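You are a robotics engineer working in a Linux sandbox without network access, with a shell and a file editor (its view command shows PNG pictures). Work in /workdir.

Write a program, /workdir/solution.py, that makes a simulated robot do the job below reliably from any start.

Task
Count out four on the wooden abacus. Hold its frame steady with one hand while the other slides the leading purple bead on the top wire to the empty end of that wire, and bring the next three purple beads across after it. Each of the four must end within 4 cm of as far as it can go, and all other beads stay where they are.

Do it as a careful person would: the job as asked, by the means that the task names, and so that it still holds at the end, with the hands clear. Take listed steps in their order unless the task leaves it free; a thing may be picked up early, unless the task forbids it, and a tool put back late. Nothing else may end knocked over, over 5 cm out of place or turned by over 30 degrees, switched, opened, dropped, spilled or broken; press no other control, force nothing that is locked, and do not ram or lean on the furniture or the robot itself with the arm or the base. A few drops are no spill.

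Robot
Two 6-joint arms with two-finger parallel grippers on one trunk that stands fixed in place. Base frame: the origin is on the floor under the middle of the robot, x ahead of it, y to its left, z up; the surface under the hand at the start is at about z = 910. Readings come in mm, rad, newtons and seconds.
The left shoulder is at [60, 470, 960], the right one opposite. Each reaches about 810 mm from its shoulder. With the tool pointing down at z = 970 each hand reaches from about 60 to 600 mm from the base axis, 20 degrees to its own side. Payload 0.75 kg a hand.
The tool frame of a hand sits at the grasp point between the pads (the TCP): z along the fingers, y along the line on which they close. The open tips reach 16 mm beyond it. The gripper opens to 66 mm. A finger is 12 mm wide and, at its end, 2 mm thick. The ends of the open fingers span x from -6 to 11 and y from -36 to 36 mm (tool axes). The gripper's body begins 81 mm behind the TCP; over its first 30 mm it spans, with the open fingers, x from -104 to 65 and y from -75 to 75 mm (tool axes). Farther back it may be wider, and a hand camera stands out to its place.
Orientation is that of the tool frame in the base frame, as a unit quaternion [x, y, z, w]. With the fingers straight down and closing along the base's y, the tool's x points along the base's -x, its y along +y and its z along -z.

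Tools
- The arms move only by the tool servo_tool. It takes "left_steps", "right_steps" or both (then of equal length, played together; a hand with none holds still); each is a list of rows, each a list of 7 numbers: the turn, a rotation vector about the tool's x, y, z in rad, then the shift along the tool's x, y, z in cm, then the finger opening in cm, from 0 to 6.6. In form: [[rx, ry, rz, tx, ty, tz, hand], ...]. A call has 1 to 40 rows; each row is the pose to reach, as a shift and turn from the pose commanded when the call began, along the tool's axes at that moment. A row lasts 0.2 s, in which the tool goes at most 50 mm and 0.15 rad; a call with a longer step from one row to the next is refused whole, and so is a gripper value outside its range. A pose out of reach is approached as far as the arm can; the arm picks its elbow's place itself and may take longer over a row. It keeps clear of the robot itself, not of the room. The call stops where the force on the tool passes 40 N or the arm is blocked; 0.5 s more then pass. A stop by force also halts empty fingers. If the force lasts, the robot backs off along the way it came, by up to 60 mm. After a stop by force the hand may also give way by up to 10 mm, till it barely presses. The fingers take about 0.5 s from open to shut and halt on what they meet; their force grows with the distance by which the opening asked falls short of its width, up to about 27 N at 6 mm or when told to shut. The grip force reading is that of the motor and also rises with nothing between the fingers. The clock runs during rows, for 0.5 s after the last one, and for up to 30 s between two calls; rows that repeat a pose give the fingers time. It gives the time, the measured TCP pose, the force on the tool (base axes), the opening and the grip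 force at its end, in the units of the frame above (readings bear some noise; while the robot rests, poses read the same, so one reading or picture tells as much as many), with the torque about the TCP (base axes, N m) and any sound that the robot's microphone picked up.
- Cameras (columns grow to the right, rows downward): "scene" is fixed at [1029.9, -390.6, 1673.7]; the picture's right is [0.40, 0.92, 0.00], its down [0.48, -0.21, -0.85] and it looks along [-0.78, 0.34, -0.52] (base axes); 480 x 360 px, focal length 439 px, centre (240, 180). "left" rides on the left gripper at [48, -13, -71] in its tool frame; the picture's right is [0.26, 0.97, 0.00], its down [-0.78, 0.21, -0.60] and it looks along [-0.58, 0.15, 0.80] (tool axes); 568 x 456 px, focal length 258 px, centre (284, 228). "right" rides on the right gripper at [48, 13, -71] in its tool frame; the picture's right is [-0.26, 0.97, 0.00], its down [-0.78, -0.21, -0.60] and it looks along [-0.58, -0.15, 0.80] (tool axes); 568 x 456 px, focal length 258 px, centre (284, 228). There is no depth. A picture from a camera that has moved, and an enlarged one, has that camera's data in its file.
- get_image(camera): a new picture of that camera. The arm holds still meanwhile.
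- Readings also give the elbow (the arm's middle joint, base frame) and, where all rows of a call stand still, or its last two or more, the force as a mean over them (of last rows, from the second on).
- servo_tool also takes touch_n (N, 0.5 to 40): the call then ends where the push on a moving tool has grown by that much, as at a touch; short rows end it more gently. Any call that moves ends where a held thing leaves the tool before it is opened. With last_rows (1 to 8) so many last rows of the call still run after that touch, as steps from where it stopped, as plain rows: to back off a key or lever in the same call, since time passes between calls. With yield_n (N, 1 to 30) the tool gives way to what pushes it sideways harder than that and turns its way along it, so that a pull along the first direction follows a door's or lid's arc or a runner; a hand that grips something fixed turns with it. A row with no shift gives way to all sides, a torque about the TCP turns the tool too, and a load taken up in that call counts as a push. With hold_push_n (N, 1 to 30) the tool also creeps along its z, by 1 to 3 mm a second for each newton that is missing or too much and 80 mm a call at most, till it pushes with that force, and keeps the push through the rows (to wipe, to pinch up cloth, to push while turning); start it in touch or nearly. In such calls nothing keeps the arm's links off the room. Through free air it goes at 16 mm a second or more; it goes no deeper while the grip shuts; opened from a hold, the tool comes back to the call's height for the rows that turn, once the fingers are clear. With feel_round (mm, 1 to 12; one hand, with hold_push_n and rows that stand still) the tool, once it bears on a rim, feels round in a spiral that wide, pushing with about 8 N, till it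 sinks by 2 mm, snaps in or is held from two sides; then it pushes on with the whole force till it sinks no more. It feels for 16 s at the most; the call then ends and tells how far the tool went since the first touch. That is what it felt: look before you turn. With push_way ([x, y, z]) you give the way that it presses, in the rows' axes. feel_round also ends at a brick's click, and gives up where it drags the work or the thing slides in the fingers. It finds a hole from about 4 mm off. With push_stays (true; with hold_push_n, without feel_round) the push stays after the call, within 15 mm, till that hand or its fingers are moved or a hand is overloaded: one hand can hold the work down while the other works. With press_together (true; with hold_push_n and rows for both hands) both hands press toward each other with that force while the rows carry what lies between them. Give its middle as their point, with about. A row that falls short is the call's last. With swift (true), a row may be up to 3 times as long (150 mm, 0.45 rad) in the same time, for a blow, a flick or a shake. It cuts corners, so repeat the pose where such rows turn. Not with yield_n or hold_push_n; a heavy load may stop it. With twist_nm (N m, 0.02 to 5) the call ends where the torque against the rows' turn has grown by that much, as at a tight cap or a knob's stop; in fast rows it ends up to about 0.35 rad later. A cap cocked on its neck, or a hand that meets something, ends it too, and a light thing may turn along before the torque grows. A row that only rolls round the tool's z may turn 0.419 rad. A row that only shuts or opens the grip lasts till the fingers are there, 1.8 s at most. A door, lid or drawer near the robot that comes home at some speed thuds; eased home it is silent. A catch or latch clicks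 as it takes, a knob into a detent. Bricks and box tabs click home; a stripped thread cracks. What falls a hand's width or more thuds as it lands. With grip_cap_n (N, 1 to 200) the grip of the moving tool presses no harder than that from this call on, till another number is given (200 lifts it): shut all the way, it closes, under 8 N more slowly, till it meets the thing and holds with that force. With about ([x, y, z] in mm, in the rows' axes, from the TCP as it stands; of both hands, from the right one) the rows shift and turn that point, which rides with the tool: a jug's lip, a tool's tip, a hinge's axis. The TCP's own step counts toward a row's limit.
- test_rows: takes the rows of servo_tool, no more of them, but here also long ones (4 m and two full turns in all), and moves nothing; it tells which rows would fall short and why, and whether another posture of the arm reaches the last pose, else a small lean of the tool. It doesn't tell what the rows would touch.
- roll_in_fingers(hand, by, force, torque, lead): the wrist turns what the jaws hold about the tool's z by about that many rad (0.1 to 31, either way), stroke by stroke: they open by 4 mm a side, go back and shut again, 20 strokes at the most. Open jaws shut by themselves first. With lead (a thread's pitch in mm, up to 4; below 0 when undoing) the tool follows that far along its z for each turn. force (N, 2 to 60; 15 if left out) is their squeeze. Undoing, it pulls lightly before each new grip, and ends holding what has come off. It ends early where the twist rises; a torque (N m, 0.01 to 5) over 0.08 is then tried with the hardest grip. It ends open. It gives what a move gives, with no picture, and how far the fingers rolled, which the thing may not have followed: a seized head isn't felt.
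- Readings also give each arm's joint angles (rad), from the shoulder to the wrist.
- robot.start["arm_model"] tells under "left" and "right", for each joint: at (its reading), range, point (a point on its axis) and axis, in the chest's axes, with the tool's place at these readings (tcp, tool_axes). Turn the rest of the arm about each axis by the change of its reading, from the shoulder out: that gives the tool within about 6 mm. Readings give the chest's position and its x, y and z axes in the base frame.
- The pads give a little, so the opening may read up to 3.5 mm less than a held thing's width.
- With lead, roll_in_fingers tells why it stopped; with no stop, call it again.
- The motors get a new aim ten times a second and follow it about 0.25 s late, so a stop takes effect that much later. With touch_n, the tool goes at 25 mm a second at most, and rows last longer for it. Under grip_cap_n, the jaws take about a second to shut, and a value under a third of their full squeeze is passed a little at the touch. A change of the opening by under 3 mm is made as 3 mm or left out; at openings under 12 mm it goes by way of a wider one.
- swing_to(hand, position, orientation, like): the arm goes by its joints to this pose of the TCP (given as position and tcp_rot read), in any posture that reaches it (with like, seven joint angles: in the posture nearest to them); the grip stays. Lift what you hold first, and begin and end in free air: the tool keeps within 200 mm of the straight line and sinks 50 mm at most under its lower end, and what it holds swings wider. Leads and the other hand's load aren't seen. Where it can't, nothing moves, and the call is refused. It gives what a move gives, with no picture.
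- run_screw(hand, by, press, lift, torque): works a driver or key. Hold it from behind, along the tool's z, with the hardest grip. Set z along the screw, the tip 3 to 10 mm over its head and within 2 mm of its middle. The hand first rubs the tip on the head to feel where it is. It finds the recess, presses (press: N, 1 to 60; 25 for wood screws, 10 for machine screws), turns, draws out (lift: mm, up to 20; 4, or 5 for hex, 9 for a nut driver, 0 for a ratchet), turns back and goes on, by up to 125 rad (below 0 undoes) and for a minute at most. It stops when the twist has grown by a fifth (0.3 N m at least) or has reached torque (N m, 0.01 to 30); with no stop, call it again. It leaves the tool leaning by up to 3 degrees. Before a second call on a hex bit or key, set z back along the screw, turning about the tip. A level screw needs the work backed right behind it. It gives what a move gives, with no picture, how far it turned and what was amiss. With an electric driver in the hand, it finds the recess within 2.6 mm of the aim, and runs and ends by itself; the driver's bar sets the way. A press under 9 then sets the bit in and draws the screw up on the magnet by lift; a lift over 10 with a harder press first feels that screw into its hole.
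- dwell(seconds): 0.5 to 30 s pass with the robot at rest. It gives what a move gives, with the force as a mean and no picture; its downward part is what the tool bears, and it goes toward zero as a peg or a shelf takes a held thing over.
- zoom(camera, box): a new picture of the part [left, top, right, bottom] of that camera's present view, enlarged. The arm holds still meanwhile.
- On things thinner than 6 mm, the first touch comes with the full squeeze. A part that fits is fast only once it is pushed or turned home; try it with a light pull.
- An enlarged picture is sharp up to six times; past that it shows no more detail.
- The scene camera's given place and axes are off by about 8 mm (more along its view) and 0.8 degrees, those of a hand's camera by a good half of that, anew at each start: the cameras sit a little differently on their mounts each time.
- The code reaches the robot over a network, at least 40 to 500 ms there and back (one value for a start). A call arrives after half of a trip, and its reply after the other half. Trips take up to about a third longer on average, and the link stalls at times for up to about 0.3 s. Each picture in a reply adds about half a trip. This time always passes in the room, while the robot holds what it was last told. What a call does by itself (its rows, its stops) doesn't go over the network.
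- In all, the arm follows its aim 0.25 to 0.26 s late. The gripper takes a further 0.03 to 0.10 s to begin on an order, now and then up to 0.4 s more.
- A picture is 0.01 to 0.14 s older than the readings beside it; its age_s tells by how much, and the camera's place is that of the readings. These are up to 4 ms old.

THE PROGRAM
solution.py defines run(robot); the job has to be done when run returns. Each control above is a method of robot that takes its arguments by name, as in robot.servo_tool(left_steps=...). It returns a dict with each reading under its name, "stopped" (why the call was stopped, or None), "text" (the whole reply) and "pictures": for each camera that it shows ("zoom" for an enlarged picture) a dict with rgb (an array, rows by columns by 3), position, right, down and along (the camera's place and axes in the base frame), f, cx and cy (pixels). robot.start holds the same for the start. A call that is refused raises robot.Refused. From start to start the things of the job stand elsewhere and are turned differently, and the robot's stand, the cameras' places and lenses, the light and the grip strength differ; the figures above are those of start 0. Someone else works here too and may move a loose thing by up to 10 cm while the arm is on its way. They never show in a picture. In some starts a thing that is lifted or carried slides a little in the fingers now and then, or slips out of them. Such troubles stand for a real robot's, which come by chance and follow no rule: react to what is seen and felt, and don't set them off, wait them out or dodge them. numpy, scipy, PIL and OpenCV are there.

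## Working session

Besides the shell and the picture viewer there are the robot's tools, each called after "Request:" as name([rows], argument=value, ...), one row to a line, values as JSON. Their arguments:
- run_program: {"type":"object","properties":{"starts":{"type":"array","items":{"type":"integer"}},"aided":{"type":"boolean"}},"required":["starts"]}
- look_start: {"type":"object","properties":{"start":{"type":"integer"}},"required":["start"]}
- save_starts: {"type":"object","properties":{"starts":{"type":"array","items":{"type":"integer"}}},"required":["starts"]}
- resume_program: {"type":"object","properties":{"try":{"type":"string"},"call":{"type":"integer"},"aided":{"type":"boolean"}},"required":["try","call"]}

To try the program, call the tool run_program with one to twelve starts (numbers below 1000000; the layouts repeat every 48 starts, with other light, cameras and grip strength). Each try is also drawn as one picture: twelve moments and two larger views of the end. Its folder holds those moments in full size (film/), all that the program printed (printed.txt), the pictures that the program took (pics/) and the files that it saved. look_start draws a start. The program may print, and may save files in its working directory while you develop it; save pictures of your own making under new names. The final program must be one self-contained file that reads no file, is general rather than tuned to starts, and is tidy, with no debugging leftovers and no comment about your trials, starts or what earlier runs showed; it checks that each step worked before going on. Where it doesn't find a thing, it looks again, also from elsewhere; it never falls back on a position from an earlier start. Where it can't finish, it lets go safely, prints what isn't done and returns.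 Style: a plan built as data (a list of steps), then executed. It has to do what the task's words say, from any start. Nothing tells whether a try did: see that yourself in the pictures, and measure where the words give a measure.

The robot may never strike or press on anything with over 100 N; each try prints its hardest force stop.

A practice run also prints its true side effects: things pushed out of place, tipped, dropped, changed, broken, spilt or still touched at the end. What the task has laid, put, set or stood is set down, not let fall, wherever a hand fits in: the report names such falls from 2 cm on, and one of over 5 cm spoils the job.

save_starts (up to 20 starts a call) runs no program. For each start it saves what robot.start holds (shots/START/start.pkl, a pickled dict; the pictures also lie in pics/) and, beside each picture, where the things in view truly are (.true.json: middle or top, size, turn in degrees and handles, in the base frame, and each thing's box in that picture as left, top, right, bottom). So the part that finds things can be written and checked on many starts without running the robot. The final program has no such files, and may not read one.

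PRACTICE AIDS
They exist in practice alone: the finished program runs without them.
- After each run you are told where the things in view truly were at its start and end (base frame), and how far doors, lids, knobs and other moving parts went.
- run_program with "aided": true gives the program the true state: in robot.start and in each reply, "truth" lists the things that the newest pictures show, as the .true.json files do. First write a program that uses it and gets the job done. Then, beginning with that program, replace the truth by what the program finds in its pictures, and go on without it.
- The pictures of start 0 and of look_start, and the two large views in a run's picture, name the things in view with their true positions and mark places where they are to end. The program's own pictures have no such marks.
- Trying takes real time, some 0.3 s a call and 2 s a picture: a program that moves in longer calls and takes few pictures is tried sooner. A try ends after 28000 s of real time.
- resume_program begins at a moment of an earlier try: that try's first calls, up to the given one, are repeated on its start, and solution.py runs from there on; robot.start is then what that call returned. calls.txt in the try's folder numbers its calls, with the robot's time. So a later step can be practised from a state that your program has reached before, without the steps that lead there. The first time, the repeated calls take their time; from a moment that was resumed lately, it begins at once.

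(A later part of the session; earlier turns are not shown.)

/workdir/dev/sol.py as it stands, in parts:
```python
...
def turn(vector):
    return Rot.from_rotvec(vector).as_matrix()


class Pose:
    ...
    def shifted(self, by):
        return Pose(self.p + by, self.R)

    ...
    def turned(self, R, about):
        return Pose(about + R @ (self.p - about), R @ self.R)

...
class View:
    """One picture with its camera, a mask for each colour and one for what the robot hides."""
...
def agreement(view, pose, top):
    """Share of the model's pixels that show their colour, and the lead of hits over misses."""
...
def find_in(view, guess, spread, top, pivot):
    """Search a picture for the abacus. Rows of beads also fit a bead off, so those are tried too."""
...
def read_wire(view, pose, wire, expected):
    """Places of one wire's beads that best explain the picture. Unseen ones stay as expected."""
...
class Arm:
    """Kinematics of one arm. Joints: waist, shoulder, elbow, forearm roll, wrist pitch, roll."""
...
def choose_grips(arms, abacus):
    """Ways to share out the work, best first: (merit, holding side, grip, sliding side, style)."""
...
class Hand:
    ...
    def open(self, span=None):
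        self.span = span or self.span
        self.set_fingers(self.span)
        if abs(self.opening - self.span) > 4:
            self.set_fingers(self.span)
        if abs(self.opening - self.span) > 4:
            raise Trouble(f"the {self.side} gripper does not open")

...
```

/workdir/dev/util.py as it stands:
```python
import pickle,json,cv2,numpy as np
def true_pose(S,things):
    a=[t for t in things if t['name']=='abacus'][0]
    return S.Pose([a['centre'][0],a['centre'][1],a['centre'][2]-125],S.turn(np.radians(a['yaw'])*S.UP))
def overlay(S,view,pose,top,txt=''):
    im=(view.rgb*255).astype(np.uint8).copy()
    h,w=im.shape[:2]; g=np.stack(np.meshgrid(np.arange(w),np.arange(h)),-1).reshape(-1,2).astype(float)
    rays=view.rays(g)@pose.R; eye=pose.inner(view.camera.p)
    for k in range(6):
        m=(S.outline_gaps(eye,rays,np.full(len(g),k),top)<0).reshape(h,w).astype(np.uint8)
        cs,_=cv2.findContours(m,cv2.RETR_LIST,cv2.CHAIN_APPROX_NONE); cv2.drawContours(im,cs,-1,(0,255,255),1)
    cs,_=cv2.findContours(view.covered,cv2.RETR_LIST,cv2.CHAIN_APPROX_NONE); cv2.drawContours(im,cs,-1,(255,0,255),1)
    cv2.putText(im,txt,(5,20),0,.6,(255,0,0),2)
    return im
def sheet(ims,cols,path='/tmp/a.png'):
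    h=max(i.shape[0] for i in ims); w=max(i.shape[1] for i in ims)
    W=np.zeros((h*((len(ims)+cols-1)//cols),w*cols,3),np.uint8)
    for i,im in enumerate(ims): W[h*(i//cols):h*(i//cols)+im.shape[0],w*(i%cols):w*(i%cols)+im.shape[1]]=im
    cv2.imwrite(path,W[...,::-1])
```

Request:
run_program(starts=[97,98,99,100,101,102], aided=true)

```text
start 97: the program ran to its end; ended at 226 s after 88 calls; force stops 0; side effects: none; picture: runs/012_start97/film.png
truly, at the start (base frame, mm): abacus middle [436.0, -72.0, 1035.0], turned 106.0 degrees; purple bead ten middle [427.0, -40.0, 1139.0], slid to 0.0 (shut 0.0, open 116.0); purple bead nine middle [432.0, -59.0, 1139.0], slid to 0.0 (shut 0.0, open 116.0); purple bead eight middle [438.0, -79.0, 1139.0], slid to 0.0 (shut 0.0, open 116.0); purple bead seven middle [444.0, -99.0, 1139.0], slid to 0.0 (shut 0.0, open 116.0); purple bead one middle [477.0, -217.0, 1139.0], slid to 0.0 (shut 0.0, open 116.0); blue bead one middle [477.0, -217.0, 1094.0], slid to 0.0 (shut 0.0, open 116.0); purple bead two middle [472.0, -198.0, 1139.0], slid to 0.0 (shut 0.0, open 116.0); green bead one middle [477.0, -217.0, 1049.0], slid to 0.0 (shut 0.0, open 116.0); blue bead two middle [472.0, -198.0, 1094.0], slid to 0.0 (shut 0.0, open 116.0); purple bead three middle [466.0, -178.0, 1139.0], slid to 0.0 (shut 0.0, open 116.0); green bead two middle [472.0, -198.0, 1049.0], slid to 0.0 (shut 0.0, open 116.0); blue bead three middle [466.0, -178.0, 1094.0], slid to 0.0 (shut 0.0, open 116.0); yellow bead one middle [477.0, -217.0, 1004.0], slid to 0.0 (shut 0.0, open 116.0); purple bead four middle [460.0, -158.0, 1139.0], slid to 0.0 (shut 0.0, open 116.0); green bead three middle [466.0, -178.0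, 1049.0], slid to 0.0 (shut 0.0, open 116.0)
truly, at the end (base frame, mm): abacus middle [437.0, -72.0, 1035.0], turned 107.0 degrees; purple bead ten middle [395.0, 70.0, 1139.0], slid to 114.3 (shut 0.0, open 116.0); purple bead nine middle [401.0, 51.0, 1139.0], slid to 114.6 (shut 0.0, open 116.0); purple bead eight middle [407.0, 31.0, 1139.0], slid to 114.4 (shut 0.0, open 116.0); purple bead seven middle [413.0, 12.0, 1139.0], slid to 114.9 (shut 0.0, open 116.0); blue bead ten middle [428.0, -40.0, 1094.0], slid to 0.0 (shut 0.0, open 116.0); blue bead nine middle [434.0, -59.0, 1094.0], slid to 0.0 (shut 0.0, open 116.0); blue bead eight middle [440.0, -79.0, 1094.0], slid to 0.0 (shut 0.0, open 116.0); green bead ten middle [428.0, -40.0, 1049.0], slid to 0.0 (shut 0.0, open 116.0); purple bead six middle [451.0, -118.0, 1139.0], slid to 0.0 (shut 0.0, open 116.0); blue bead seven middle [445.0, -99.0, 1094.0], slid to 0.0 (shut 0.0, open 116.0); green bead nine middle [434.0, -59.0, 1049.0], slid to 0.0 (shut 0.0, open 116.0); purple bead five middle [457.0, -138.0, 1139.0], slid to 0.0 (shut 0.0, open 116.0); blue bead six middle [451.0, -118.0, 1094.0], slid to 0.0 (shut 0.0, open 116.0); green bead eight middle [440.0, -79.0, 1049.0], slid to 0.0 (shut 0.0, open 116.0); green bead seven middle [445.0, -99.0, 1049.0], slid to 0.0 (shut 0.0, open 116.0)
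truly, parts that move: purple bead ten slides from 0 (shut) to 116 (open) mm: 0 at the start, 0 to 114.3 on the way, 114.3 at the end; purple bead nine slides from 0 (shut) to 116 (open) mm: 0 at the start, 0 to 114.6 on the way, 114.6 at the end; purple bead eight slides from 0 (shut) to 116 (open) mm: 0 at the start, 0 to 114.4 on the way, 114.4 at the end; purple bead seven slides from 0 (shut) to 116 (open) mm: 0 at the start, 0 to 114.9 on the way, 114.9 at the end; purple bead one slides from 0 (shut) to 116 (open) mm: 0 at the start, 0 to 0 on the way, 0 at the end; blue bead one slides from 0 (shut) to 116 (open) mm: 0 at the start, 0 to 0 on the way, 0 at the end; purple bead two slides from 0 (shut) to 116 (open) mm: 0 at the start, 0 to 0 on the way, 0 at the end; green bead one slides from 0 (shut) to 116 (open) mm: 0 at the start, 0 to 0 on the way, 0 at the end
FAULT moved
Could not take hold of the frame: the abacus has been moved.
Done: four purple beads are at the empty end.

start 98: the program ran to its end; ended at 239 s after 91 calls; force stops 0; side effects: none; picture: runs/012_start98/film.png
truly, at the start (base frame, mm): abacus middle [451.0, -37.0, 1035.0], turned 100.0 degrees; purple bead ten middle [445.0, -4.0, 1139.0], slid to 0.0 (shut 0.0, open 116.0); purple bead nine middle [449.0, -24.0, 1139.0], slid to 0.0 (shut 0.0, open 116.0); purple bead eight middle [452.0, -44.0, 1139.0], slid to 0.0 (shut 0.0, open 116.0); purple bead seven middle [456.0, -65.0, 1139.0], slid to 0.0 (shut 0.0, open 116.0); purple bead one middle [476.0, -186.0, 1139.0], slid to 0.0 (shut 0.0, open 116.0); blue bead one middle [476.0, -186.0, 1094.0], slid to 0.0 (shut 0.0, open 116.0); purple bead two middle [473.0, -166.0, 1139.0], slid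 to 0.0 (shut 0.0, open 116.0); green bead one middle [476.0, -186.0, 1049.0], slid to 0.0 (shut 0.0, open 116.0); blue bead two middle [473.0, -166.0, 1094.0], slid to 0.0 (shut 0.0, open 116.0); green bead two middle [473.0, -166.0, 1049.0], slid to 0.0 (shut 0.0, open 116.0); purple bead three middle [470.0, -145.0, 1139.0], slid to 0.0 (shut 0.0, open 116.0); yellow bead one middle [476.0, -186.0, 1004.0], slid to 0.0 (shut 0.0, open 116.0); blue bead three middle [470.0, -145.0, 1094.0], slid to 0.0 (shut 0.0, open 116.0); green bead three middle [470.0, -145.0, 1049.0], slid to 0.0 (shut 0.0, open 116.0); yellow bead two middle [473.0, -166.0, 1004.0], slid to 0.0 (shut 0.0, open 116.0)
truly, at the end (base frame, mm): abacus middle [451.0, -37.0, 1035.0], turned 100.0 degrees; purple bead ten middle [426.0, 111.0, 1139.0], slid to 116.0 (shut 0.0, open 116.0); purple bead nine middle [431.0, 82.0, 1139.0], slid to 107.5 (shut 0.0, open 116.0); purple bead eight middle [435.0, 62.0, 1139.0], slid to 107.9 (shut 0.0, open 116.0); purple bead seven middle [438.0, 40.0, 1139.0], slid to 106.3 (shut 0.0, open 116.0); purple bead one middle [476.0, -186.0, 1139.0], slid to 0.0 (shut 0.0, open 116.0); blue bead one middle [476.0, -186.0, 1094.0], slid to 0.0 (shut 0.0, open 116.0); purple bead two middle [473.0, -165.0, 1139.0], slid to 0.0 (shut 0.0, open 116.0); blue bead two middle [473.0, -165.0, 1094.0], slid to 0.0 (shut 0.0, open 116.0); green bead one middle [476.0, -186.0, 1049.0], slid to 0.0 (shut 0.0, open 116.0); purple bead three middle [470.0, -145.0, 1139.0], slid to 0.0 (shut 0.0, open 116.0); blue bead three middle [470.0, -145.0, 1094.0], slid to 0.0 (shut 0.0, open 116.0); green bead two middle [473.0, -165.0, 1049.0], slid to 0.0 (shut 0.0, open 116.0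); purple bead four middle [466.0, -125.0, 1139.0], slid to 0.0 (shut 0.0, open 116.0); blue bead ten middle [446.0, -4.0, 1094.0], slid to 0.0 (shut 0.0, open 116.0); yellow bead one middle [476.0, -186.0, 1004.0], slid to 0.0 (shut 0.0, open 116.0)
truly, parts that move: purple bead ten slides from 0 (shut) to 116 (open) mm: 0 at the start, 0 to 116 on the way, 116 at the end; purple bead nine slides from 0 (shut) to 116 (open) mm: 0 at the start, 0 to 107.5 on the way, 107.5 at the end; purple bead eight slides from 0 (shut) to 116 (open) mm: 0 at the start, 0 to 107.9 on the way, 107.9 at the end; purple bead seven slides from 0 (shut) to 116 (open) mm: 0 at the start, 0 to 106.3 on the way, 106.3 at the end; purple bead one slides from 0 (shut) to 116 (open) mm: 0 at the start, 0 to 0 on the way, 0 at the end; blue bead one slides from 0 (shut) to 116 (open) mm: 0 at the start, 0 to 0 on the way, 0 at the end; purple bead two slides from 0 (shut) to 116 (open) mm: 0 at the start, 0 to 0 on the way, 0 at the end; green bead one slides from 0 (shut) to 116 (open) mm: 0 at the start, 0 to 0 on the way, 0 at the end
FAULT blind
Done: four purple beads are at the empty end.

start 99: the program ran to its end; ended at 246 s after 100 calls; force stops 0; side effects: none; picture: runs/012_start99/film.png
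truly, at the start (base frame, mm): abacus middle [440.0, 71.0, 1035.0], turned -90.0 degrees; purple bead ten middle [440.0, 38.0, 1139.0], slid to 0.0 (shut 0.0, open 116.0); purple bead nine middle [440.0, 58.0, 1139.0], slid to 0.0 (shut 0.0, open 116.0); purple bead eight middle [440.0, 79.0, 1139.0], slid to 0.0 (shut 0.0, open 116.0); purple bead seven middle [440.0, 99.0, 1139.0], slid to 0.0 (shut 0.0, open 116.0); purple bead one middle [440.0, 222.0, 1139.0], slid to 0.0 (shut 0.0, open 116.0); blue bead one middle [440.0, 222.0, 1094.0], slid to 0.0 (shut 0.0, open 116.0); purple bead two middle [440.0, 202.0, 1139.0], slid to 0.0 (shut 0.0, open 116.0); green bead one middle [440.0, 222.0, 1049.0], slid to 0.0 (shut 0.0, open 116.0); blue bead two middle [440.0, 202.0, 1094.0], slid to 0.0 (shut 0.0, open 116.0); purple bead three middle [440.0, 181.0, 1139.0], slid to 0.0 (shut 0.0, open 116.0); green bead two middle [440.0, 202.0, 1049.0], slid to 0.0 (shut 0.0, open 116.0); yellow bead one middle [440.0, 222.0, 1004.0], slid to 0.0 (shut 0.0, open 116.0); blue bead three middle [440.0, 181.0, 1094.0], slid to 0.0 (shut 0.0, open 116.0); green bead three middle [440.0, 181.0, 1049.0], slid to 0.0 (shut 0.0, open 116.0); yellow bead two middle [440.0, 202.0, 1004.0], slid to 0.0 (shut 0.0, open 116.0)
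truly, at the end (base frame, mm): abacus middle [440.0, 71.0, 1035.0], turned -90.0 degrees; purple bead ten middle [440.0, -76.0, 1139.0], slid to 112.8 (shut 0.0, open 116.0); purple bead nine middle [440.0, -56.0, 1139.0], slid to 113.3 (shut 0.0, open 116.0); purple bead eight middle [440.0, -35.0, 1139.0], slid to 113.7 (shut 0.0, open 116.0); purple bead seven middle [440.0, -14.0, 1139.0], slid to 112.5 (shut 0.0, open 116.0); purple bead five middle [440.0, 140.0, 1139.0], slid to 0.0 (shut 0.0, open 116.0); purple bead six middle [440.0, 119.0, 1139.0], slid to 0.0 (shut 0.0, open 116.0); purple bead four middle [440.0, 160.0, 1139.0], slid to 0.0 (shut 0.0, open 116.0); purple bead three middle [440.0, 181.0, 1139.0], slid to 0.0 (shut 0.0, open 116.0); purple bead two middle [440.0, 201.0, 1139.0], slid to 0.0 (shut 0.0, open 116.0); blue bead five middle [440.0, 140.0, 1094.0], slid to 0.0 (shut 0.0, open 116.0); blue bead six middle [440.0, 119.0, 1094.0], slid to 0.0 (shut 0.0, open 116.0); blue bead four middle [440.0, 160.0, 1094.0], slid to 0.0 (shut 0.0, open 116.0); blue bead seven middle [440.0, 99.0, 1094.0], slid to 0.0 (shut 0.0, open 116.0); blue bead three middle [440.0, 181.0, 1094.0], slid to 0.0 (shut 0.0, open 116.0); purple bead one middle [440.0, 222.0, 1139.0], slid to 0.0 (shut 0.0, open 116.0)
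truly, parts that move: purple bead ten slides from 0 (shut) to 116 (open) mm: 0 at the start, 0 to 112.8 on the way, 112.8 at the end; purple bead nine slides from 0 (shut) to 116 (open) mm: 0 at the start, 0 to 113.3 on the way, 113.3 at the end; purple bead eight slides from 0 (shut) to 116 (open) mm: 0 at the start, 0 to 113.7 on the way, 113.7 at the end; purple bead seven slides from 0 (shut) to 116 (open) mm: 0 at the start, 0 to 112.5 on the way, 112.5 at the end; purple bead one slides from 0 (shut) to 116 (open) mm: 0 at the start, 0 to 0 on the way, 0 at the end; blue bead one slides from 0 (shut) to 116 (open) mm: 0 at the start, 0 to 0 on the way, 0 at the end; purple bead two slides from 0 (shut) to 116 (open) mm: 0 at the start, 0 to 0 on the way, 0 at the end; green bead one slides from 0 (shut) to 116 (open) mm: 0 at the start, 0 to 0 on the way, 0 at the end
FAULT short
Done: four purple beads are at the empty end.

start 100: the program ran to its end; ended at 256 s after 99 calls; force stops 0; side effects: none; picture: runs/012_start100/film.png
truly, at the start (base frame, mm): abacus middle [450.0, 125.0, 1035.0], turned -106.0 degrees; purple bead ten middle [441.0, 93.0, 1139.0], slid to 0.0 (shut 0.0, open 116.0); purple bead nine middle [446.0, 112.0, 1139.0], slid to 0.0 (shut 0.0, open 116.0); purple bead eight middle [452.0, 132.0, 1139.0], slid to 0.0 (shut 0.0, open 116.0); purple bead seven middle [458.0, 152.0, 1139.0], slid to 0.0 (shut 0.0, open 116.0); purple bead one middle [491.0, 270.0, 1139.0], slid to 0.0 (shut 0.0, open 116.0); blue bead one middle [491.0, 270.0, 1094.0], slid to 0.0 (shut 0.0, open 116.0); purple bead two middle [485.0, 251.0, 1139.0], slid to 0.0 (shut 0.0, open 116.0); blue bead two middle [485.0, 251.0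, 1094.0], slid to 0.0 (shut 0.0, open 116.0); green bead one middle [491.0, 270.0, 1049.0], slid to 0.0 (shut 0.0, open 116.0); purple bead three middle [480.0, 231.0, 1139.0], slid to 0.0 (shut 0.0, open 116.0); blue bead three middle [480.0, 231.0, 1094.0], slid to 0.0 (shut 0.0, open 116.0); green bead two middle [485.0, 251.0, 1049.0], slid to 0.0 (shut 0.0, open 116.0); purple bead four middle [474.0, 211.0, 1139.0], slid to 0.0 (shut 0.0, open 116.0); yellow bead one middle [491.0, 270.0, 1004.0], slid to 0.0 (shut 0.0, open 116.0); green bead three middle [480.0, 231.0, 1049.0], slid to 0.0 (shut 0.0, open 116.0)
truly, at the end (base frame, mm): abacus middle [452.0, 124.0, 1035.0], turned -106.0 degrees; purple bead ten middle [410.0, -18.0, 1139.0], slid to 114.5 (shut 0.0, open 116.0); purple bead nine middle [416.0, 1.0, 1139.0], slid to 115.0 (shut 0.0, open 116.0); purple bead eight middle [421.0, 21.0, 1139.0], slid to 115.5 (shut 0.0, open 116.0); purple bead seven middle [427.0, 40.0, 1139.0], slid to 116.0 (shut 0.0, open 116.0); blue bead ten middle [442.0, 92.0, 1094.0], slid to 0.0 (shut 0.0, open 116.0); blue bead nine middle [448.0, 112.0, 1094.0], slid to 0.0 (shut 0.0, open 116.0); blue bead eight middle [454.0, 131.0, 1094.0], slid to 0.0 (shut 0.0, open 116.0); green bead ten middle [442.0, 92.0, 1049.0], slid to 0.0 (shut 0.0, open 116.0); purple bead six middle [465.0, 171.0, 1139.0], slid to 0.0 (shut 0.0, open 116.0); blue bead seven middle [459.0, 151.0, 1094.0], slid to 0.0 (shut 0.0, open 116.0); green bead nine middle [448.0, 112.0, 1049.0], slid to 0.0 (shut 0.0, open 116.0); green bead eight middle [454.0, 131.0, 1049.0], slid to 0.0 (shut 0.0, open 116.0); purple bead five middle [471.0, 190.0, 1139.0], slid to 0.0 (shut 0.0, open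 116.0); blue bead six middle [465.0, 171.0, 1094.0], slid to 0.0 (shut 0.0, open 116.0); green bead seven middle [459.0, 151.0, 1049.0], slid to 0.0 (shut 0.0, open 116.0)
truly, parts that move: purple bead ten slides from 0 (shut) to 116 (open) mm: 0 at the start, 0 to 114.5 on the way, 114.5 at the end; purple bead nine slides from 0 (shut) to 116 (open) mm: 0 at the start, 0 to 115 on the way, 115 at the end; purple bead eight slides from 0 (shut) to 116 (open) mm: 0 at the start, 0 to 115.5 on the way, 115.5 at the end; purple bead seven slides from 0 (shut) to 116 (open) mm: 0 at the start, 0 to 116 on the way, 116 at the end; purple bead one slides from 0 (shut) to 116 (open) mm: 0 at the start, 0 to 0 on the way, 0 at the end; blue bead one slides from 0 (shut) to 116 (open) mm: 0 at the start, 0 to 0 on the way, 0 at the end; purple bead two slides from 0 (shut) to 116 (open) mm: 0 at the start, 0 to 0 on the way, 0 at the end; blue bead two slides from 0 (shut) to 116 (open) mm: 0 at the start, 0 to 0 on the way, 0 at the end
FAULT stray
Done: four purple beads are at the empty end.

start 101: the program ran to its end; ended at 321 s after 123 calls; force stops 0; side effects: none; picture: runs/012_start101/film.png
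truly, at the start (base frame, mm): abacus middle [443.0, 67.0, 1035.0], turned -70.0 degrees; purple bead ten middle [455.0, 36.0, 1139.0], slid to 0.0 (shut 0.0, open 116.0); purple bead nine middle [448.0, 55.0, 1139.0], slid to 0.0 (shut 0.0, open 116.0); purple bead eight middle [440.0, 74.0, 1139.0], slid to 0.0 (shut 0.0, open 116.0); purple bead seven middle [433.0, 93.0, 1139.0], slid to 0.0 (shut 0.0, open 116.0); purple bead one middle [390.0, 208.0, 1139.0], slid to 0.0 (shut 0.0, open 116.0); blue bead one middle [390.0, 208.0, 1094.0], slid to 0.0 (shut 0.0, open 116.0); green bead one middle [390.0, 208.0, 1049.0], slid to 0.0 (shut 0.0, open 116.0); purple bead two middle [397.0, 189.0, 1139.0], slid to 0.0 (shut 0.0, open 116.0); blue bead two middle [397.0, 189.0, 1094.0], slid to 0.0 (shut 0.0, open 116.0); green bead two middle [397.0, 189.0, 1049.0], slid to 0.0 (shut 0.0, open 116.0); yellow bead one middle [390.0, 208.0, 1004.0], slid to 0.0 (shut 0.0, open 116.0); purple bead three middle [404.0, 170.0, 1139.0], slid to 0.0 (shut 0.0, open 116.0); blue bead three middle [404.0, 170.0, 1094.0], slid to 0.0 (shut 0.0, open 116.0); yellow bead two middle [397.0, 189.0, 1004.0], slid to 0.0 (shut 0.0, open 116.0); green bead three middle [404.0, 170.0, 1049.0], slid to 0.0 (shut 0.0, open 116.0)
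truly, at the end (base frame, mm): abacus middle [444.0, 67.0, 1035.0], turned -69.0 degrees; purple bead ten middle [495.0, -68.0, 1139.0], slid to 110.8 (shut 0.0, open 116.0); purple bead nine middle [488.0, -49.0, 1139.0], slid to 111.3 (shut 0.0, open 116.0); purple bead eight middle [481.0, -31.0, 1139.0], slid to 111.7 (shut 0.0, open 116.0); purple bead seven middle [473.0, -12.0, 1139.0], slid to 112.2 (shut 0.0, open 116.0); purple bead one middle [390.0, 208.0, 1139.0], slid to 0.0 (shut 0.0, open 116.0); blue bead one middle [390.0, 208.0, 1094.0], slid to 0.0 (shut 0.0, open 116.0); purple bead two middle [397.0, 189.0, 1139.0], slid to 0.0 (shut 0.0, open 116.0); blue bead two middle [397.0, 189.0, 1094.0], slid to 0.0 (shut 0.0, open 116.0); green bead one middle [390.0, 208.0, 1049.0], slid to 0.0 (shut 0.0, open 116.0); blue bead ten middle [455.0, 36.0, 1094.0], slid to 0.0 (shut 0.0, open 116.0); purple bead three middle [404.0, 170.0, 1139.0], slid to 0.0 (shut 0.0, open 116.0); blue bead three middle [404.0, 170.0, 1094.0], slid to 0.0 (shut 0.0, open 116.0); blue bead nine middle [448.0, 55.0, 1094.0], slid to 0.0 (shut 0.0, open 116.0); green bead two middle [397.0, 189.0, 1049.0], slid to 0.0 (shut 0.0, open 116.0); green bead ten middle [455.0, 36.0, 1049.0], slid to 0.0 (shut 0.0, open 116.0)
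truly, parts that move: purple bead ten slides from 0 (shut) to 116 (open) mm: 0 at the start, 0 to 110.8 on the way, 110.8 at the end; purple bead nine slides from 0 (shut) to 116 (open) mm: 0 at the start, 0 to 111.3 on the way, 111.3 at the end; purple bead eight slides from 0 (shut) to 116 (open) mm: 0 at the start, 0 to 111.7 on the way, 111.7 at the end; purple bead seven slides from 0 (shut) to 116 (open) mm: 0 at the start, 0 to 112.2 on the way, 112.2 at the end; purple bead one slides from 0 (shut) to 116 (open) mm: 0 at the start, 0 to 0 on the way, 0 at the end; blue bead one slides from 0 (shut) to 116 (open) mm: 0 at the start, 0 to 0 on the way, 0 at the end; green bead one slides from 0 (shut) to 116 (open) mm: 0 at the start, 0 to 0 on the way, 0 at the end; purple bead two slides from 0 (shut) to 116 (open) mm: 0 at the start, 0 to 0 on the way, 0 at the end
FAULT midway
Could not slide the third purple bead across: injected.
Done: four purple beads are at the empty end.

start 102: the program ran to its end; ended at 259 s after 102 calls; force stops 0; side effects: none; picture: runs/012_start102/film.png
truly, at the start (base frame, mm): abacus middle [460.0, -21.0, 1035.0], turned -56.0 degrees; purple bead ten middle [479.0, -49.0, 1139.0], slid to 0.0 (shut 0.0, open 116.0); purple bead nine middle [467.0, -32.0, 1139.0], slid to 0.0 (shut 0.0, open 116.0); purple bead eight middle [456.0, -15.0, 1139.0], slid to 0.0 (shut 0.0, open 116.0); purple bead seven middle [444.0, 2.0, 1139.0], slid to 0.0 (shut 0.0, open 116.0); purple bead one middle [376.0, 104.0, 1139.0], slid to 0.0 (shut 0.0, open 116.0); blue bead one middle [376.0, 104.0, 1094.0], slid to 0.0 (shut 0.0, open 116.0); green bead one middle [376.0, 104.0, 1049.0], slid to 0.0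 (shut 0.0, open 116.0); purple bead two middle [387.0, 87.0, 1139.0], slid to 0.0 (shut 0.0, open 116.0); blue bead two middle [387.0, 87.0, 1094.0], slid to 0.0 (shut 0.0, open 116.0); yellow bead one middle [376.0, 104.0, 1004.0], slid to 0.0 (shut 0.0, open 116.0); green bead two middle [387.0, 87.0, 1049.0], slid to 0.0 (shut 0.0, open 116.0); purple bead three middle [398.0, 70.0, 1139.0], slid to 0.0 (shut 0.0, open 116.0); blue bead three middle [398.0, 70.0, 1094.0], slid to 0.0 (shut 0.0, open 116.0); yellow bead two middle [387.0, 87.0, 1004.0], slid to 0.0 (shut 0.0, open 116.0); red bead one middle [376.0, 104.0, 959.0], slid to 0.0 (shut 0.0, open 116.0)
truly, at the end (base frame, mm): abacus middle [461.0, -20.0, 1035.0], turned -56.0 degrees; purple bead ten middle [544.0, -140.0, 1139.0], slid to 112.2 (shut 0.0, open 116.0); purple bead nine middle [532.0, -124.0, 1139.0], slid to 112.7 (shut 0.0, open 116.0); purple bead eight middle [520.0, -106.0, 1139.0], slid to 111.0 (shut 0.0, open 116.0); purple bead seven middle [508.0, -89.0, 1139.0], slid to 111.1 (shut 0.0, open 116.0); purple bead one middle [376.0, 104.0, 1139.0], slid to 0.0 (shut 0.0, open 116.0); purple bead two middle [387.0, 87.0, 1139.0], slid to 0.0 (shut 0.0, open 116.0); blue bead one middle [376.0, 104.0, 1094.0], slid to 0.0 (shut 0.0, open 116.0); purple bead three middle [399.0, 70.0, 1139.0], slid to 0.0 (shut 0.0, open 116.0); blue bead two middle [387.0, 87.0, 1094.0], slid to 0.0 (shut 0.0, open 116.0); blue bead ten middle [480.0, -48.0, 1094.0], slid to 0.0 (shut 0.0, open 116.0); purple bead four middle [410.0, 54.0, 1139.0], slid to 0.0 (shut 0.0, open 116.0); blue bead three middle [399.0, 70.0, 1094.0], slid to 0.0 (shut 0.0, open 116.0); green bead one middle [376.0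, 104.0, 1049.0], slid to 0.0 (shut 0.0, open 116.0); blue bead nine middle [468.0, -31.0, 1094.0], slid to 0.0 (shut 0.0, open 116.0); green bead two middle [387.0, 87.0, 1049.0], slid to 0.0 (shut 0.0, open 116.0)
truly, parts that move: purple bead ten slides from 0 (shut) to 116 (open) mm: 0 at the start, 0 to 112.2 on the way, 112.2 at the end; purple bead nine slides from 0 (shut) to 116 (open) mm: 0 at the start, 0 to 112.7 on the way, 112.7 at the end; purple bead eight slides from 0 (shut) to 116 (open) mm: 0 at the start, 0 to 111 on the way, 111 at the end; purple bead seven slides from 0 (shut) to 116 (open) mm: 0 at the start, 0 to 111.4 on the way, 111.1 at the end; purple bead one slides from 0 (shut) to 116 (open) mm: 0 at the start, 0 to 0 on the way, 0 at the end; blue bead one slides from 0 (shut) to 116 (open) mm: 0 at the start, 0 to 0 on the way, 0 at the end; green bead one slides from 0 (shut) to 116 (open) mm: 0 at the start, 0 to 0 on the way, 0 at the end; purple bead two slides from 0 (shut) to 116 (open) mm: 0 at the start, 0 to 0 on the way, 0 at the end
FAULT late
Could not take hold of the frame: the abacus has been moved.
Done: four purple beads are at the empty end.
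```

```bash
cd /workdir/dev; cat > t13.py <<'EOF'
import sol as S,time
from util import *
rs=np.random.default_rng(1); bad=[]; n=0
for s in range(48):
    st=pickle.load(open(f'../shots/{s}/start.pkl','rb')); T=true_pose(S,json.load(open(f'../shots/{s}/pics/000_scene.true.json'))['things'])
    arms={k:S.Arm(st,k) for k in('left','right')}
    for k in range(3):
        a=rs.uniform(0,6.283); r=rs.uniform(50,100); P=T.turned(S.turn(rs.uniform(-.2,.2)*S.UP),T.p).shifted([r*np.cos(a),r*np.sin(a),0]); n+=1
        if not S.choose_grips(arms,P): bad.append((s,int(P.p[0]),int(P.p[1]),int(np.degrees(np.arctan2(P.R[1,0],P.R[0,0])))))
print(n,len(bad),bad)
pic=dict(st['pictures']['left'])
for val in(0,128,255):
    pic['rgb']=np.full_like(pic['rgb'],val); v=S.View(pic); p,_=S.find_in(v,T,[35,35,20,.05,.05,.08],S.HOME,T.p); print(S.agreement(v,p,S.HOME),(S.read_wire(v,p,0,S.HOME)-S.HOME).max())
EOF
time python t13.py; grep -E "scene|plan" ../runs/012_start98/trace.txt; grep top ../runs/012_start100/trace.txt | tail -7
```

```text
144 1 [(18, 481, 127, 109)]
(np.float64(0.0), 0) 0.0
(np.float64(0.0), 0) 0.0
(np.float64(0.0), 0) 0.0
3 scene 0.71 199 [459.3 -56.7 927.1] 98.41 T[451.0, -37.0, 1035.0] 100.0
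3 plan 1.09 right [-165.3    0.   204.8] [ 0.9  0.  -0.3] 0.94 [ 85. -30.] 1
69 top [  0.    0.    0.    0.    0.   59.5  59.  113.1 112.8 112.8]
71 top [  0.    0.    0.    0.    0.   59.5  59.  113.1 112.8 112.8]
81 top [  0.    0.    0.    0.    0.   59.5 115.  113.1 112.8 112.8]
83 top [  0.    0.    0.    0.    0.   59.5 115.  113.1 112.8 112.8]
92 top [  0.    0.    0.    0.    0.    1.2 115.  113.1 112.8 112.8]
94 top [  0.    0.    0.    0.    0.    1.2 115.  113.1 112.8 112.8]
98 top [  0.    0.    0.    0.    0.    1.2 115.  113.1 112.8 112.8]
real	1m23.279s
user	1m23.066s
sys	0m0.478s
```

```bash
cd /workdir/dev; wc -l p1_see.py p2_plan.py p3_hand.py p4_job.py rec.py build.sh; cat build.sh; cat p1_see.py
```

```text
  327 p1_see.py
  202 p2_plan.py
  192 p3_hand.py
  225 p4_job.py
   33 rec.py
    1 build.sh
  980 total
cd /workdir/dev; cat p1_see.py p2_plan.py p3_hand.py p4_job.py rec.py > sol.py; cp sol.py ../solution.py
"""Count out four on the abacus: one hand holds a post, the other slides four purple beads."""
from copy import copy
from itertools import permutations, product

import cv2
import numpy as np
from scipy.ndimage import grey_closing
from scipy.spatial.distance import cdist
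from scipy.spatial.transform import Rotation as Rot

# Units are mm and rad. The abacus frame has its origin on the counter under the middle of the
# frame, u along the wires toward their empty end, v across them and z up.
UP = np.array([0.0, 0.0, 1.0])
COUNTER_Z = 910.0
WIRE_Z = np.array([229.0, 184.0, 139.0, 94.0, 49.0])    # purple, blue, green, yellow, red
PITCH = 20.5
HOME = -151.0 + PITCH * np.arange(10)                   # bead middles, packed at the full end
TRAVEL = 116.0
END_U = HOME[-1] + TRAVEL
BEAD_RADIUS, BEAD_HALF = 12.9, 10.0                     # a bead taken as an ellipsoid
STRETCH = np.array([BEAD_RADIUS / BEAD_HALF, 1, 1])     # makes a ball of it
POST_U = 170.0
POST_HALF = np.array([7.7, 9.1, 125.0])
FOOT_HALF = np.array([7.7, 50.0, 6.2])
BOXES = [(np.array([u, 0, half[2]]), half)
         for u in (-POST_U, POST_U) for half in (POST_HALF, FOOT_HALF)]
MIDDLE = np.array([0.0, 0.0, 160.0])
TIP = np.array([4.2, 0.0, 16.0])                        # middle of the fingertips, tool frame
# Lowest and highest hue and saturation of the five rows and of the wood.
COLOURS = [(252, 300, 0.24, 1), (208, 234, 0.33, 1), (108, 152, 0.26, 1),
           (38.5, 54, 0.52, 1), (-10, 13, 0.42, 1), (25, 40, 0.31, 0.66)]
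PURPLE, WOOD = 0, 5


class Trouble(Exception):
    """A step did not come out as it should."""


def unit(v):
    v = np.asarray(v, float)
    return v / np.maximum(np.linalg.norm(v, axis=-1, keepdims=True), 1e-9)


def turn(vector):
    return Rot.from_rotvec(vector).as_matrix()


class Pose:
    """A frame given by its origin and its axes (columns)."""

    def __init__(self, p, R):
        self.p, self.R = np.array(p, float), np.array(R, float)

    def __matmul__(self, other):
        return Pose(self.outer(other.p), self.R @ other.R)

    def inverse(self):
        return Pose(-self.R.T @ self.p, self.R.T)

    def outer(self, points):
        return np.asarray(points, float) @ self.R.T + self.p

    def inner(self, points):
        return (np.asarray(points, float) - self.p) @ self.R

    def shifted(self, by):
        return Pose(self.p + by, self.R)

    def backed(self, distance):
        return self.shifted(-distance * self.R[:, 2])

    def turned(self, R, about):
        return Pose(about + R @ (self.p - about), R @ self.R)

    def levelled(self):
        upright = turn(np.arctan2(self.R[1, 0], self.R[0, 0]) * UP)
        return self.turned(upright @ self.R.T, self.outer(MIDDLE))

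    def step_to(self, other):
        """The shift and the rotation vector that lead to another pose, in this one's axes."""
        return self.inner(other.p), Rot.from_matrix(self.R.T @ other.R).as_rotvec()


# ---------------------------------------------------------------- finding the abacus in a picture

class View:
    """One picture with its camera, a mask for each colour and one for what the robot hides."""

    def __init__(self, picture):
        self.camera = Pose(picture["position"], Rot.from_matrix(
            np.c_[picture["right"], picture["down"], picture["along"]]).as_matrix())
        self.f = picture["f"]
        self.centre = np.array([picture["cx"], picture["cy"]]) - 0.5
        self.rgb = cv2.GaussianBlur(picture["rgb"].astype(np.float32) / 255, (0, 0), 0.7)
        self.size = np.array(self.rgb.shape[1::-1])
        bright = self.rgb.max(2)
        grey = self.rgb[(bright > 0.1) & (bright < 0.97) & (self.rgb.min(2) > 0.68 * bright)]
        cast = np.median(np.vstack([grey / grey.mean(1, keepdims=True), np.ones((500, 3))]), axis=0)
        hue, sat, val = cv2.split(cv2.cvtColor(self.rgb / np.float32(cast), cv2.COLOR_RGB2HSV))
        hue = np.where(hue > 330, hue - 360, hue)
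        label = np.full(hue.shape, -1)
        for k, (h0, h1, s0, s1) in reversed(list(enumerate(COLOURS))):
            label[(hue > h0) & (hue < h1) & (sat > s0) & (sat <= s1) & (sat * val > 0.06)] = k
        self.masks = np.array([cv2.medianBlur((label == k).astype(np.uint8), 3) for k in range(6)])
        self.covered = np.zeros(hue.shape, np.uint8)

    def project(self, points):
        c = self.camera.inner(points)
        depth = np.maximum(c[..., 2], 1e-3)
        return self.centre + self.f * c[..., :2] / depth[..., None], depth

    def pixels(self, points):
        """Row and column under each point, its depth, and whether it is in clear view."""
        xy, depth = self.project(points)
        col, row = np.moveaxis(np.clip(np.rint(xy), 0, self.size - 1).astype(int), -1, 0)
        seen = ((xy >= 0) & (xy <= self.size - 1)).all(-1) & (self.covered[row, col] == 0)
        return row, col, depth, seen

    def rays(self, xy):
        return unit(np.c_[(xy - self.centre) / self.f, np.ones(len(xy))]) @ self.camera.R.T

    def cover_fingers(self, tool, opening):
        corners = np.array([(11, -2, 18), (-3, -2, 18), (11, 3, 18), (-3, 3, 18), (26, -1, -45),
                            (-24, -1, -45), (30, 30, -40), (-24, 30, -40), (26, 0, -62), (-24, 0, -62)])
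        for sign in (-1, 1):
            xy = self.project(tool.outer((corners + [0, opening / 2, 0]) * [1, sign, 1]))[0]
            cv2.fillConvexPoly(self.covered, cv2.convexHull(xy.clip(-5000, 5000).astype(np.int32)), 1)

    def cover_balls(self, balls, within):
        for (x, y), depth, radius in zip(*self.project(balls[:, :3]), balls[:, 3]):
            if radius < depth < within:
                cv2.circle(self.covered, (int(x), int(y)), int(self.f * radius / depth) + 1, 1, -1)


def bead_middles(top):
    """Middles of all beads (row, bead, axis), given the places of those on the top wire."""
    u = np.vstack([top, np.tile(HOME, (4, 1))])
    return np.stack([u, 0 * u, 0 * u + WIRE_Z[:, None]], -1)


def probe_points(top):
    """Points of the abacus that must show a colour (weight > 0) or must not (weight < 0)."""
    probes = []
    for k, beads in enumerate(bead_middles(top)):
        probes += [(*middle, k, 1.0) for middle in beads]
        bare = [u for u in (-200, 62, 76, 95) if np.abs(beads[:, 0] - u).min() > 27]
        probes += [(u, 0, WIRE_Z[k], k, -1.0) for u in bare]
    probes += [(u, 0, z, WOOD, 0.6) for u in (-POST_U, POST_U) for z in np.linspace(25, 235, 8)]
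    probes = np.array(probes)
    return probes[:, :3], probes[:, 3].astype(int), probes[:, 4]


def rough_fit(view, guess, spread, top, draws):
    """Search round a guess (spread: shift and turn, base axes) for the best match of colours."""
    points, colour, weight = probe_points(top)
    inside = np.array([cv2.distanceTransform(m, cv2.DIST_L2, 3)
                       - cv2.distanceTransform(1 - m, cv2.DIST_L2, 3) for m in view.masks])
    pivot = guess.outer(MIDDLE)

    def score(x, blur):
        R = turn(x[:, 3:]) @ guess.R
        world = (points - MIDDLE) @ R.transpose(0, 2, 1) + (pivot + x[:, :3])[:, None]
        row, col, depth, seen = view.pixels(world)
        deep = inside[colour, row, col].clip(-500, 500) * depth / view.f
        match = np.clip((deep + blur) / (blur + 6), 0, 1)
        gain = np.where(weight > 0, match - 0.3, 2 * np.clip(deep / 6 + 0.5, 0, 1))
        return (seen * weight * gain).sum(1) - 0.3 * ((x / spread) ** 2).sum(1)

    random = np.random.default_rng(0)
    x = random.normal(size=(draws, 6)) * spread
    for blur in np.geomspace(30, 3, 14):
        best = x[np.argsort(-score(x, blur))[:80]]
        a, b, c = (best[random.integers(len(best), size=1200)] for _ in range(3))
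        step = (b - c) * random.uniform(0, 0.7, (1200, 1))
        jitter = random.normal(size=(1200, 6)) * blur * np.minimum(
            [0.4, 0.4, 0.4, 0.003, 0.003, 0.003], np.array(spread) / 60)
        x = np.vstack([best, a + step + jitter])
    x = x[np.argmax(score(x, 3))]
    return guess.turned(turn(x[3:]), pivot).shifted(x[:3])


def outline_gaps(eye, rays, colour, top):
    """How far each ray (abacus frame) passes outside the parts of its colour."""
    gaps = np.empty(len(rays))
    bead = colour != WOOD
    middles = ((bead_middles(top) - eye) * STRETCH)[colour[bead]]
    along = np.einsum("nbk,nk->nb", middles, unit(rays[bead] * STRETCH))
    gaps[bead] = np.sqrt(((middles ** 2).sum(-1) - along ** 2).min(1).clip(0)) - BEAD_RADIUS
    normals = unit(np.cross(rays[~bead, None], np.eye(3)))
    gaps[~bead] = np.min([(np.abs(normals @ (middle - eye)) - np.abs(normals) @ half).max(1)
                          for middle, half in BOXES], axis=0)
    return gaps


def outline_pixels(view):
    """Points on the borders of the coloured patches, with their colours."""
    found = []
    for k, mask in enumerate(view.masks):
        for down, right in ((1, 0), (0, 1)):
            row, col = np.nonzero(np.diff(mask, axis=right))
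            clear = view.covered[row, col] == 0
            found.append(np.c_[col + right / 2, row + down / 2, np.full(len(row), k)][clear])
    found = np.vstack(found)
    return found[:, :2], found[:, 2].astype(int)


def fine_fit(view, pose, top, pivot, doubt):
    """Pull the model's outline onto the borders in the picture.

    doubt is the covariance of the pose's shift and of its turn about the pivot. The better pose
    is returned with the doubt that is left.
    """
    xy, colour = outline_pixels(view)
    rays = view.rays(xy)

    def moved(x):
        return pose.turned(turn(x[3:]), pivot).shifted(x[:3])

    def gaps(x, chosen):
        trial = moved(x)
        return outline_gaps(trial.inner(view.camera.p), rays[chosen] @ trial.R, colour[chosen], top)

    x, known = np.zeros(6), np.linalg.inv(doubt)
    near = np.nonzero(np.abs(gaps(x, slice(None))) < 12)[0]
    near = np.random.default_rng(0).permutation(near)[:1500]
    nudges = np.diag([0.1, 0.1, 0.1, 0.001, 0.001, 0.001])
    for scale in np.r_[np.geomspace(4, 1, 10), 1, 1, 1]:
        r = gaps(x, near)
        J = np.stack([(gaps(x + nudge, near) - r) / nudge.sum() for nudge in nudges], 1)
        w = np.where(colour[near] == WOOD, 0.03, 0.06) / (1 + (r / scale) ** 2) ** 2
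        sure = J.T @ (w[:, None] * J) + known
        x -= np.linalg.solve(sure, J.T @ (w * r) + known @ x)
    return moved(x), np.linalg.inv(sure)


def first_hits(eye, rays, top):
    """Colour of the part that each ray (abacus frame) meets first, or -1."""
    middles = (bead_middles(top).reshape(-1, 3) - eye) * STRETCH
    along = unit(rays * STRETCH) @ middles.T
    met = ((middles ** 2).sum(1) - along ** 2 < BEAD_RADIUS ** 2) & (along > 0)
    depths = [np.where(met, along / np.linalg.norm(rays * STRETCH, axis=1)[:, None], np.inf)]
    for middle, half in BOXES:
        a, b = ((middle + side - eye) / (rays + 1e-12) for side in (-half, half))
        enter, leave = np.minimum(a, b).max(1), np.maximum(a, b).min(1)
        depths.append(np.where((enter < leave) & (enter > 0), enter, np.inf)[:, None])
    depths = np.hstack(depths)
    return np.where(np.isfinite(depths.min(1)), np.minimum(depths.argmin(1) // 10, WOOD), -1)


def agreement(view, pose, top):
    """Share of the model's pixels that show their colour, and the lead of hits over misses."""
    row, col = np.nonzero(view.covered[::3, ::3] == 0)
    row, col = 3 * row, 3 * col
    drawn = first_hits(pose.inner(view.camera.p), view.rays(np.c_[col, row]) @ pose.R, top)
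    shown = view.masks[drawn, row, col][drawn >= 0]
    return shown.sum() / max(len(shown), 60), 2 * int(shown.sum()) - len(shown)


def find_in(view, guess, spread, top, pivot):
    """Search a picture for the abacus. Rows of beads also fit a bead off, so those are tried too."""
    rough = rough_fit(view, guess, np.array(spread), top, 12000)
    doubt = np.diag([25, 25, 25, 0.06, 0.06, 0.06]) ** 2
    fits = [fine_fit(view, rough.shifted(k * PITCH * rough.R[:, 0]), top, pivot, doubt)
            for k in (0, -1, 1)]
    fits += [fine_fit(view, pose, top, pivot, doubt) for pose, _ in fits]
    return max(fits[3:], key=lambda fit: agreement(view, fit[0], top)[1])


def read_wire(view, pose, wire, expected):
    """Places of one wire's beads that best explain the picture. Unseen ones stay as expected."""
    u = np.arange(-165.0, 166.0)
    points = np.c_[u, 0 * u, 0 * u + WIRE_Z[wire]]
    eye = pose.inner(view.camera.p)
    sight = unit(points - eye)
    square = np.linalg.norm(sight[:, 1:], axis=1)
    sideways = np.array([-5, 0, 5, -20, 20])[:, None, None] * unit(np.cross(sight, [1, 0, 0]))
    row, col, _, seen = view.pixels(pose.outer(points + sideways))
    shown = view.masks[wire, row, col] & seen
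    filled, backdrop = grey_closing(shown[:3].sum(0) >= 2, 11), shown[3:].any(0)
    clear = seen[:3].all(0) & np.isin(first_hits(eye, sight, expected + 1e4), (-1, wire))
    evidence = np.where(filled, 1.0 - backdrop, -0.8 * clear) * np.clip(3 * square - 1, 0, 1)

    # The cost of an arrangement is the evidence left in its gaps plus the surprise at each bead.
    total = np.r_[0, np.cumsum(evidence)]
    reach = np.hypot(BEAD_HALF, BEAD_RADIUS * sight[:, 0] / square.clip(0.3))
    before, after = (np.interp(u + r, np.r_[u, 166] - 0.5, total) for r in (-reach, reach))
    between = np.where((u - reach) > (u + reach)[:, None], before - after[:, None], 0)
    between[u - u[:, None] < PITCH - 0.6] = np.inf
    off = np.abs(u - expected[:, None])
    surprise = 3 * (1 - np.exp(-off / 10)) + 0.015 * off
    cost, choices = before + surprise[0], []
    for k in range(1, 10):
        costs = cost[:, None] + between
        choices.append(costs.argmin(0))
        cost = costs.min(0) + surprise[k]
    places = [np.argmin(cost - after)]
    for choice in reversed(choices):
        places.append(choice[places[-1]])
    found = u[places[::-1]]
    return np.where(np.abs(found - expected) < 8, expected, found)


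def true_mount(view, mount, opening):
    """The hand camera's pose on its tool, shifted so that the fingertips lie where they show."""
    tool = view.camera @ mount.inverse()
    outline = TIP + [0, opening / 2, 0] + np.array(
        [[10.8, 13.7, -30], [4.8, 0.5, 0], [4.8, 0, 0], [-4.8, 0, 0], [-14.4, 2.1, -30]])

    def contrast(shifts, width):
        total = np.zeros(len(shifts))
        grey = np.log(cv2.GaussianBlur(view.rgb.max(2), (0, 0), width) + 0.1)
        for sign, (a, b) in product((-1, 1), ((0, 1), (2, 3), (3, 4))):
            edge = np.linspace(outline[a], outline[b], 12)[1:-1] * [1, sign, 1]
            xy = view.project(tool.outer(edge - shifts[:, None]))[0]
            out = unit(xy[:, -1:] - xy[:, :1])[..., ::-1] * [-sign, sign] * 1.5 * width
            bright, dark = (cv2.remap(grey, (xy + d).astype(np.float32), None, cv2.INTER_LINEAR)
                            for d in (out, -out))
            total += np.clip(bright - dark, -0.2, 1.5).sum(1)
        return total

    best = np.zeros(3)
    for reach, count, width in ((14, 25, 2.0), (2, 11, 1.2), (0.5, 9, 0.8)):
        steps = np.linspace(-reach, reach, count)
        grid = np.stack(np.meshgrid(steps, steps, 1.5 * steps), -1).reshape(-1, 3)
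        shifts = best + grid @ mount.R.T
        best = shifts[np.argmax(contrast(shifts, width))]
    return mount.shifted(best)
```

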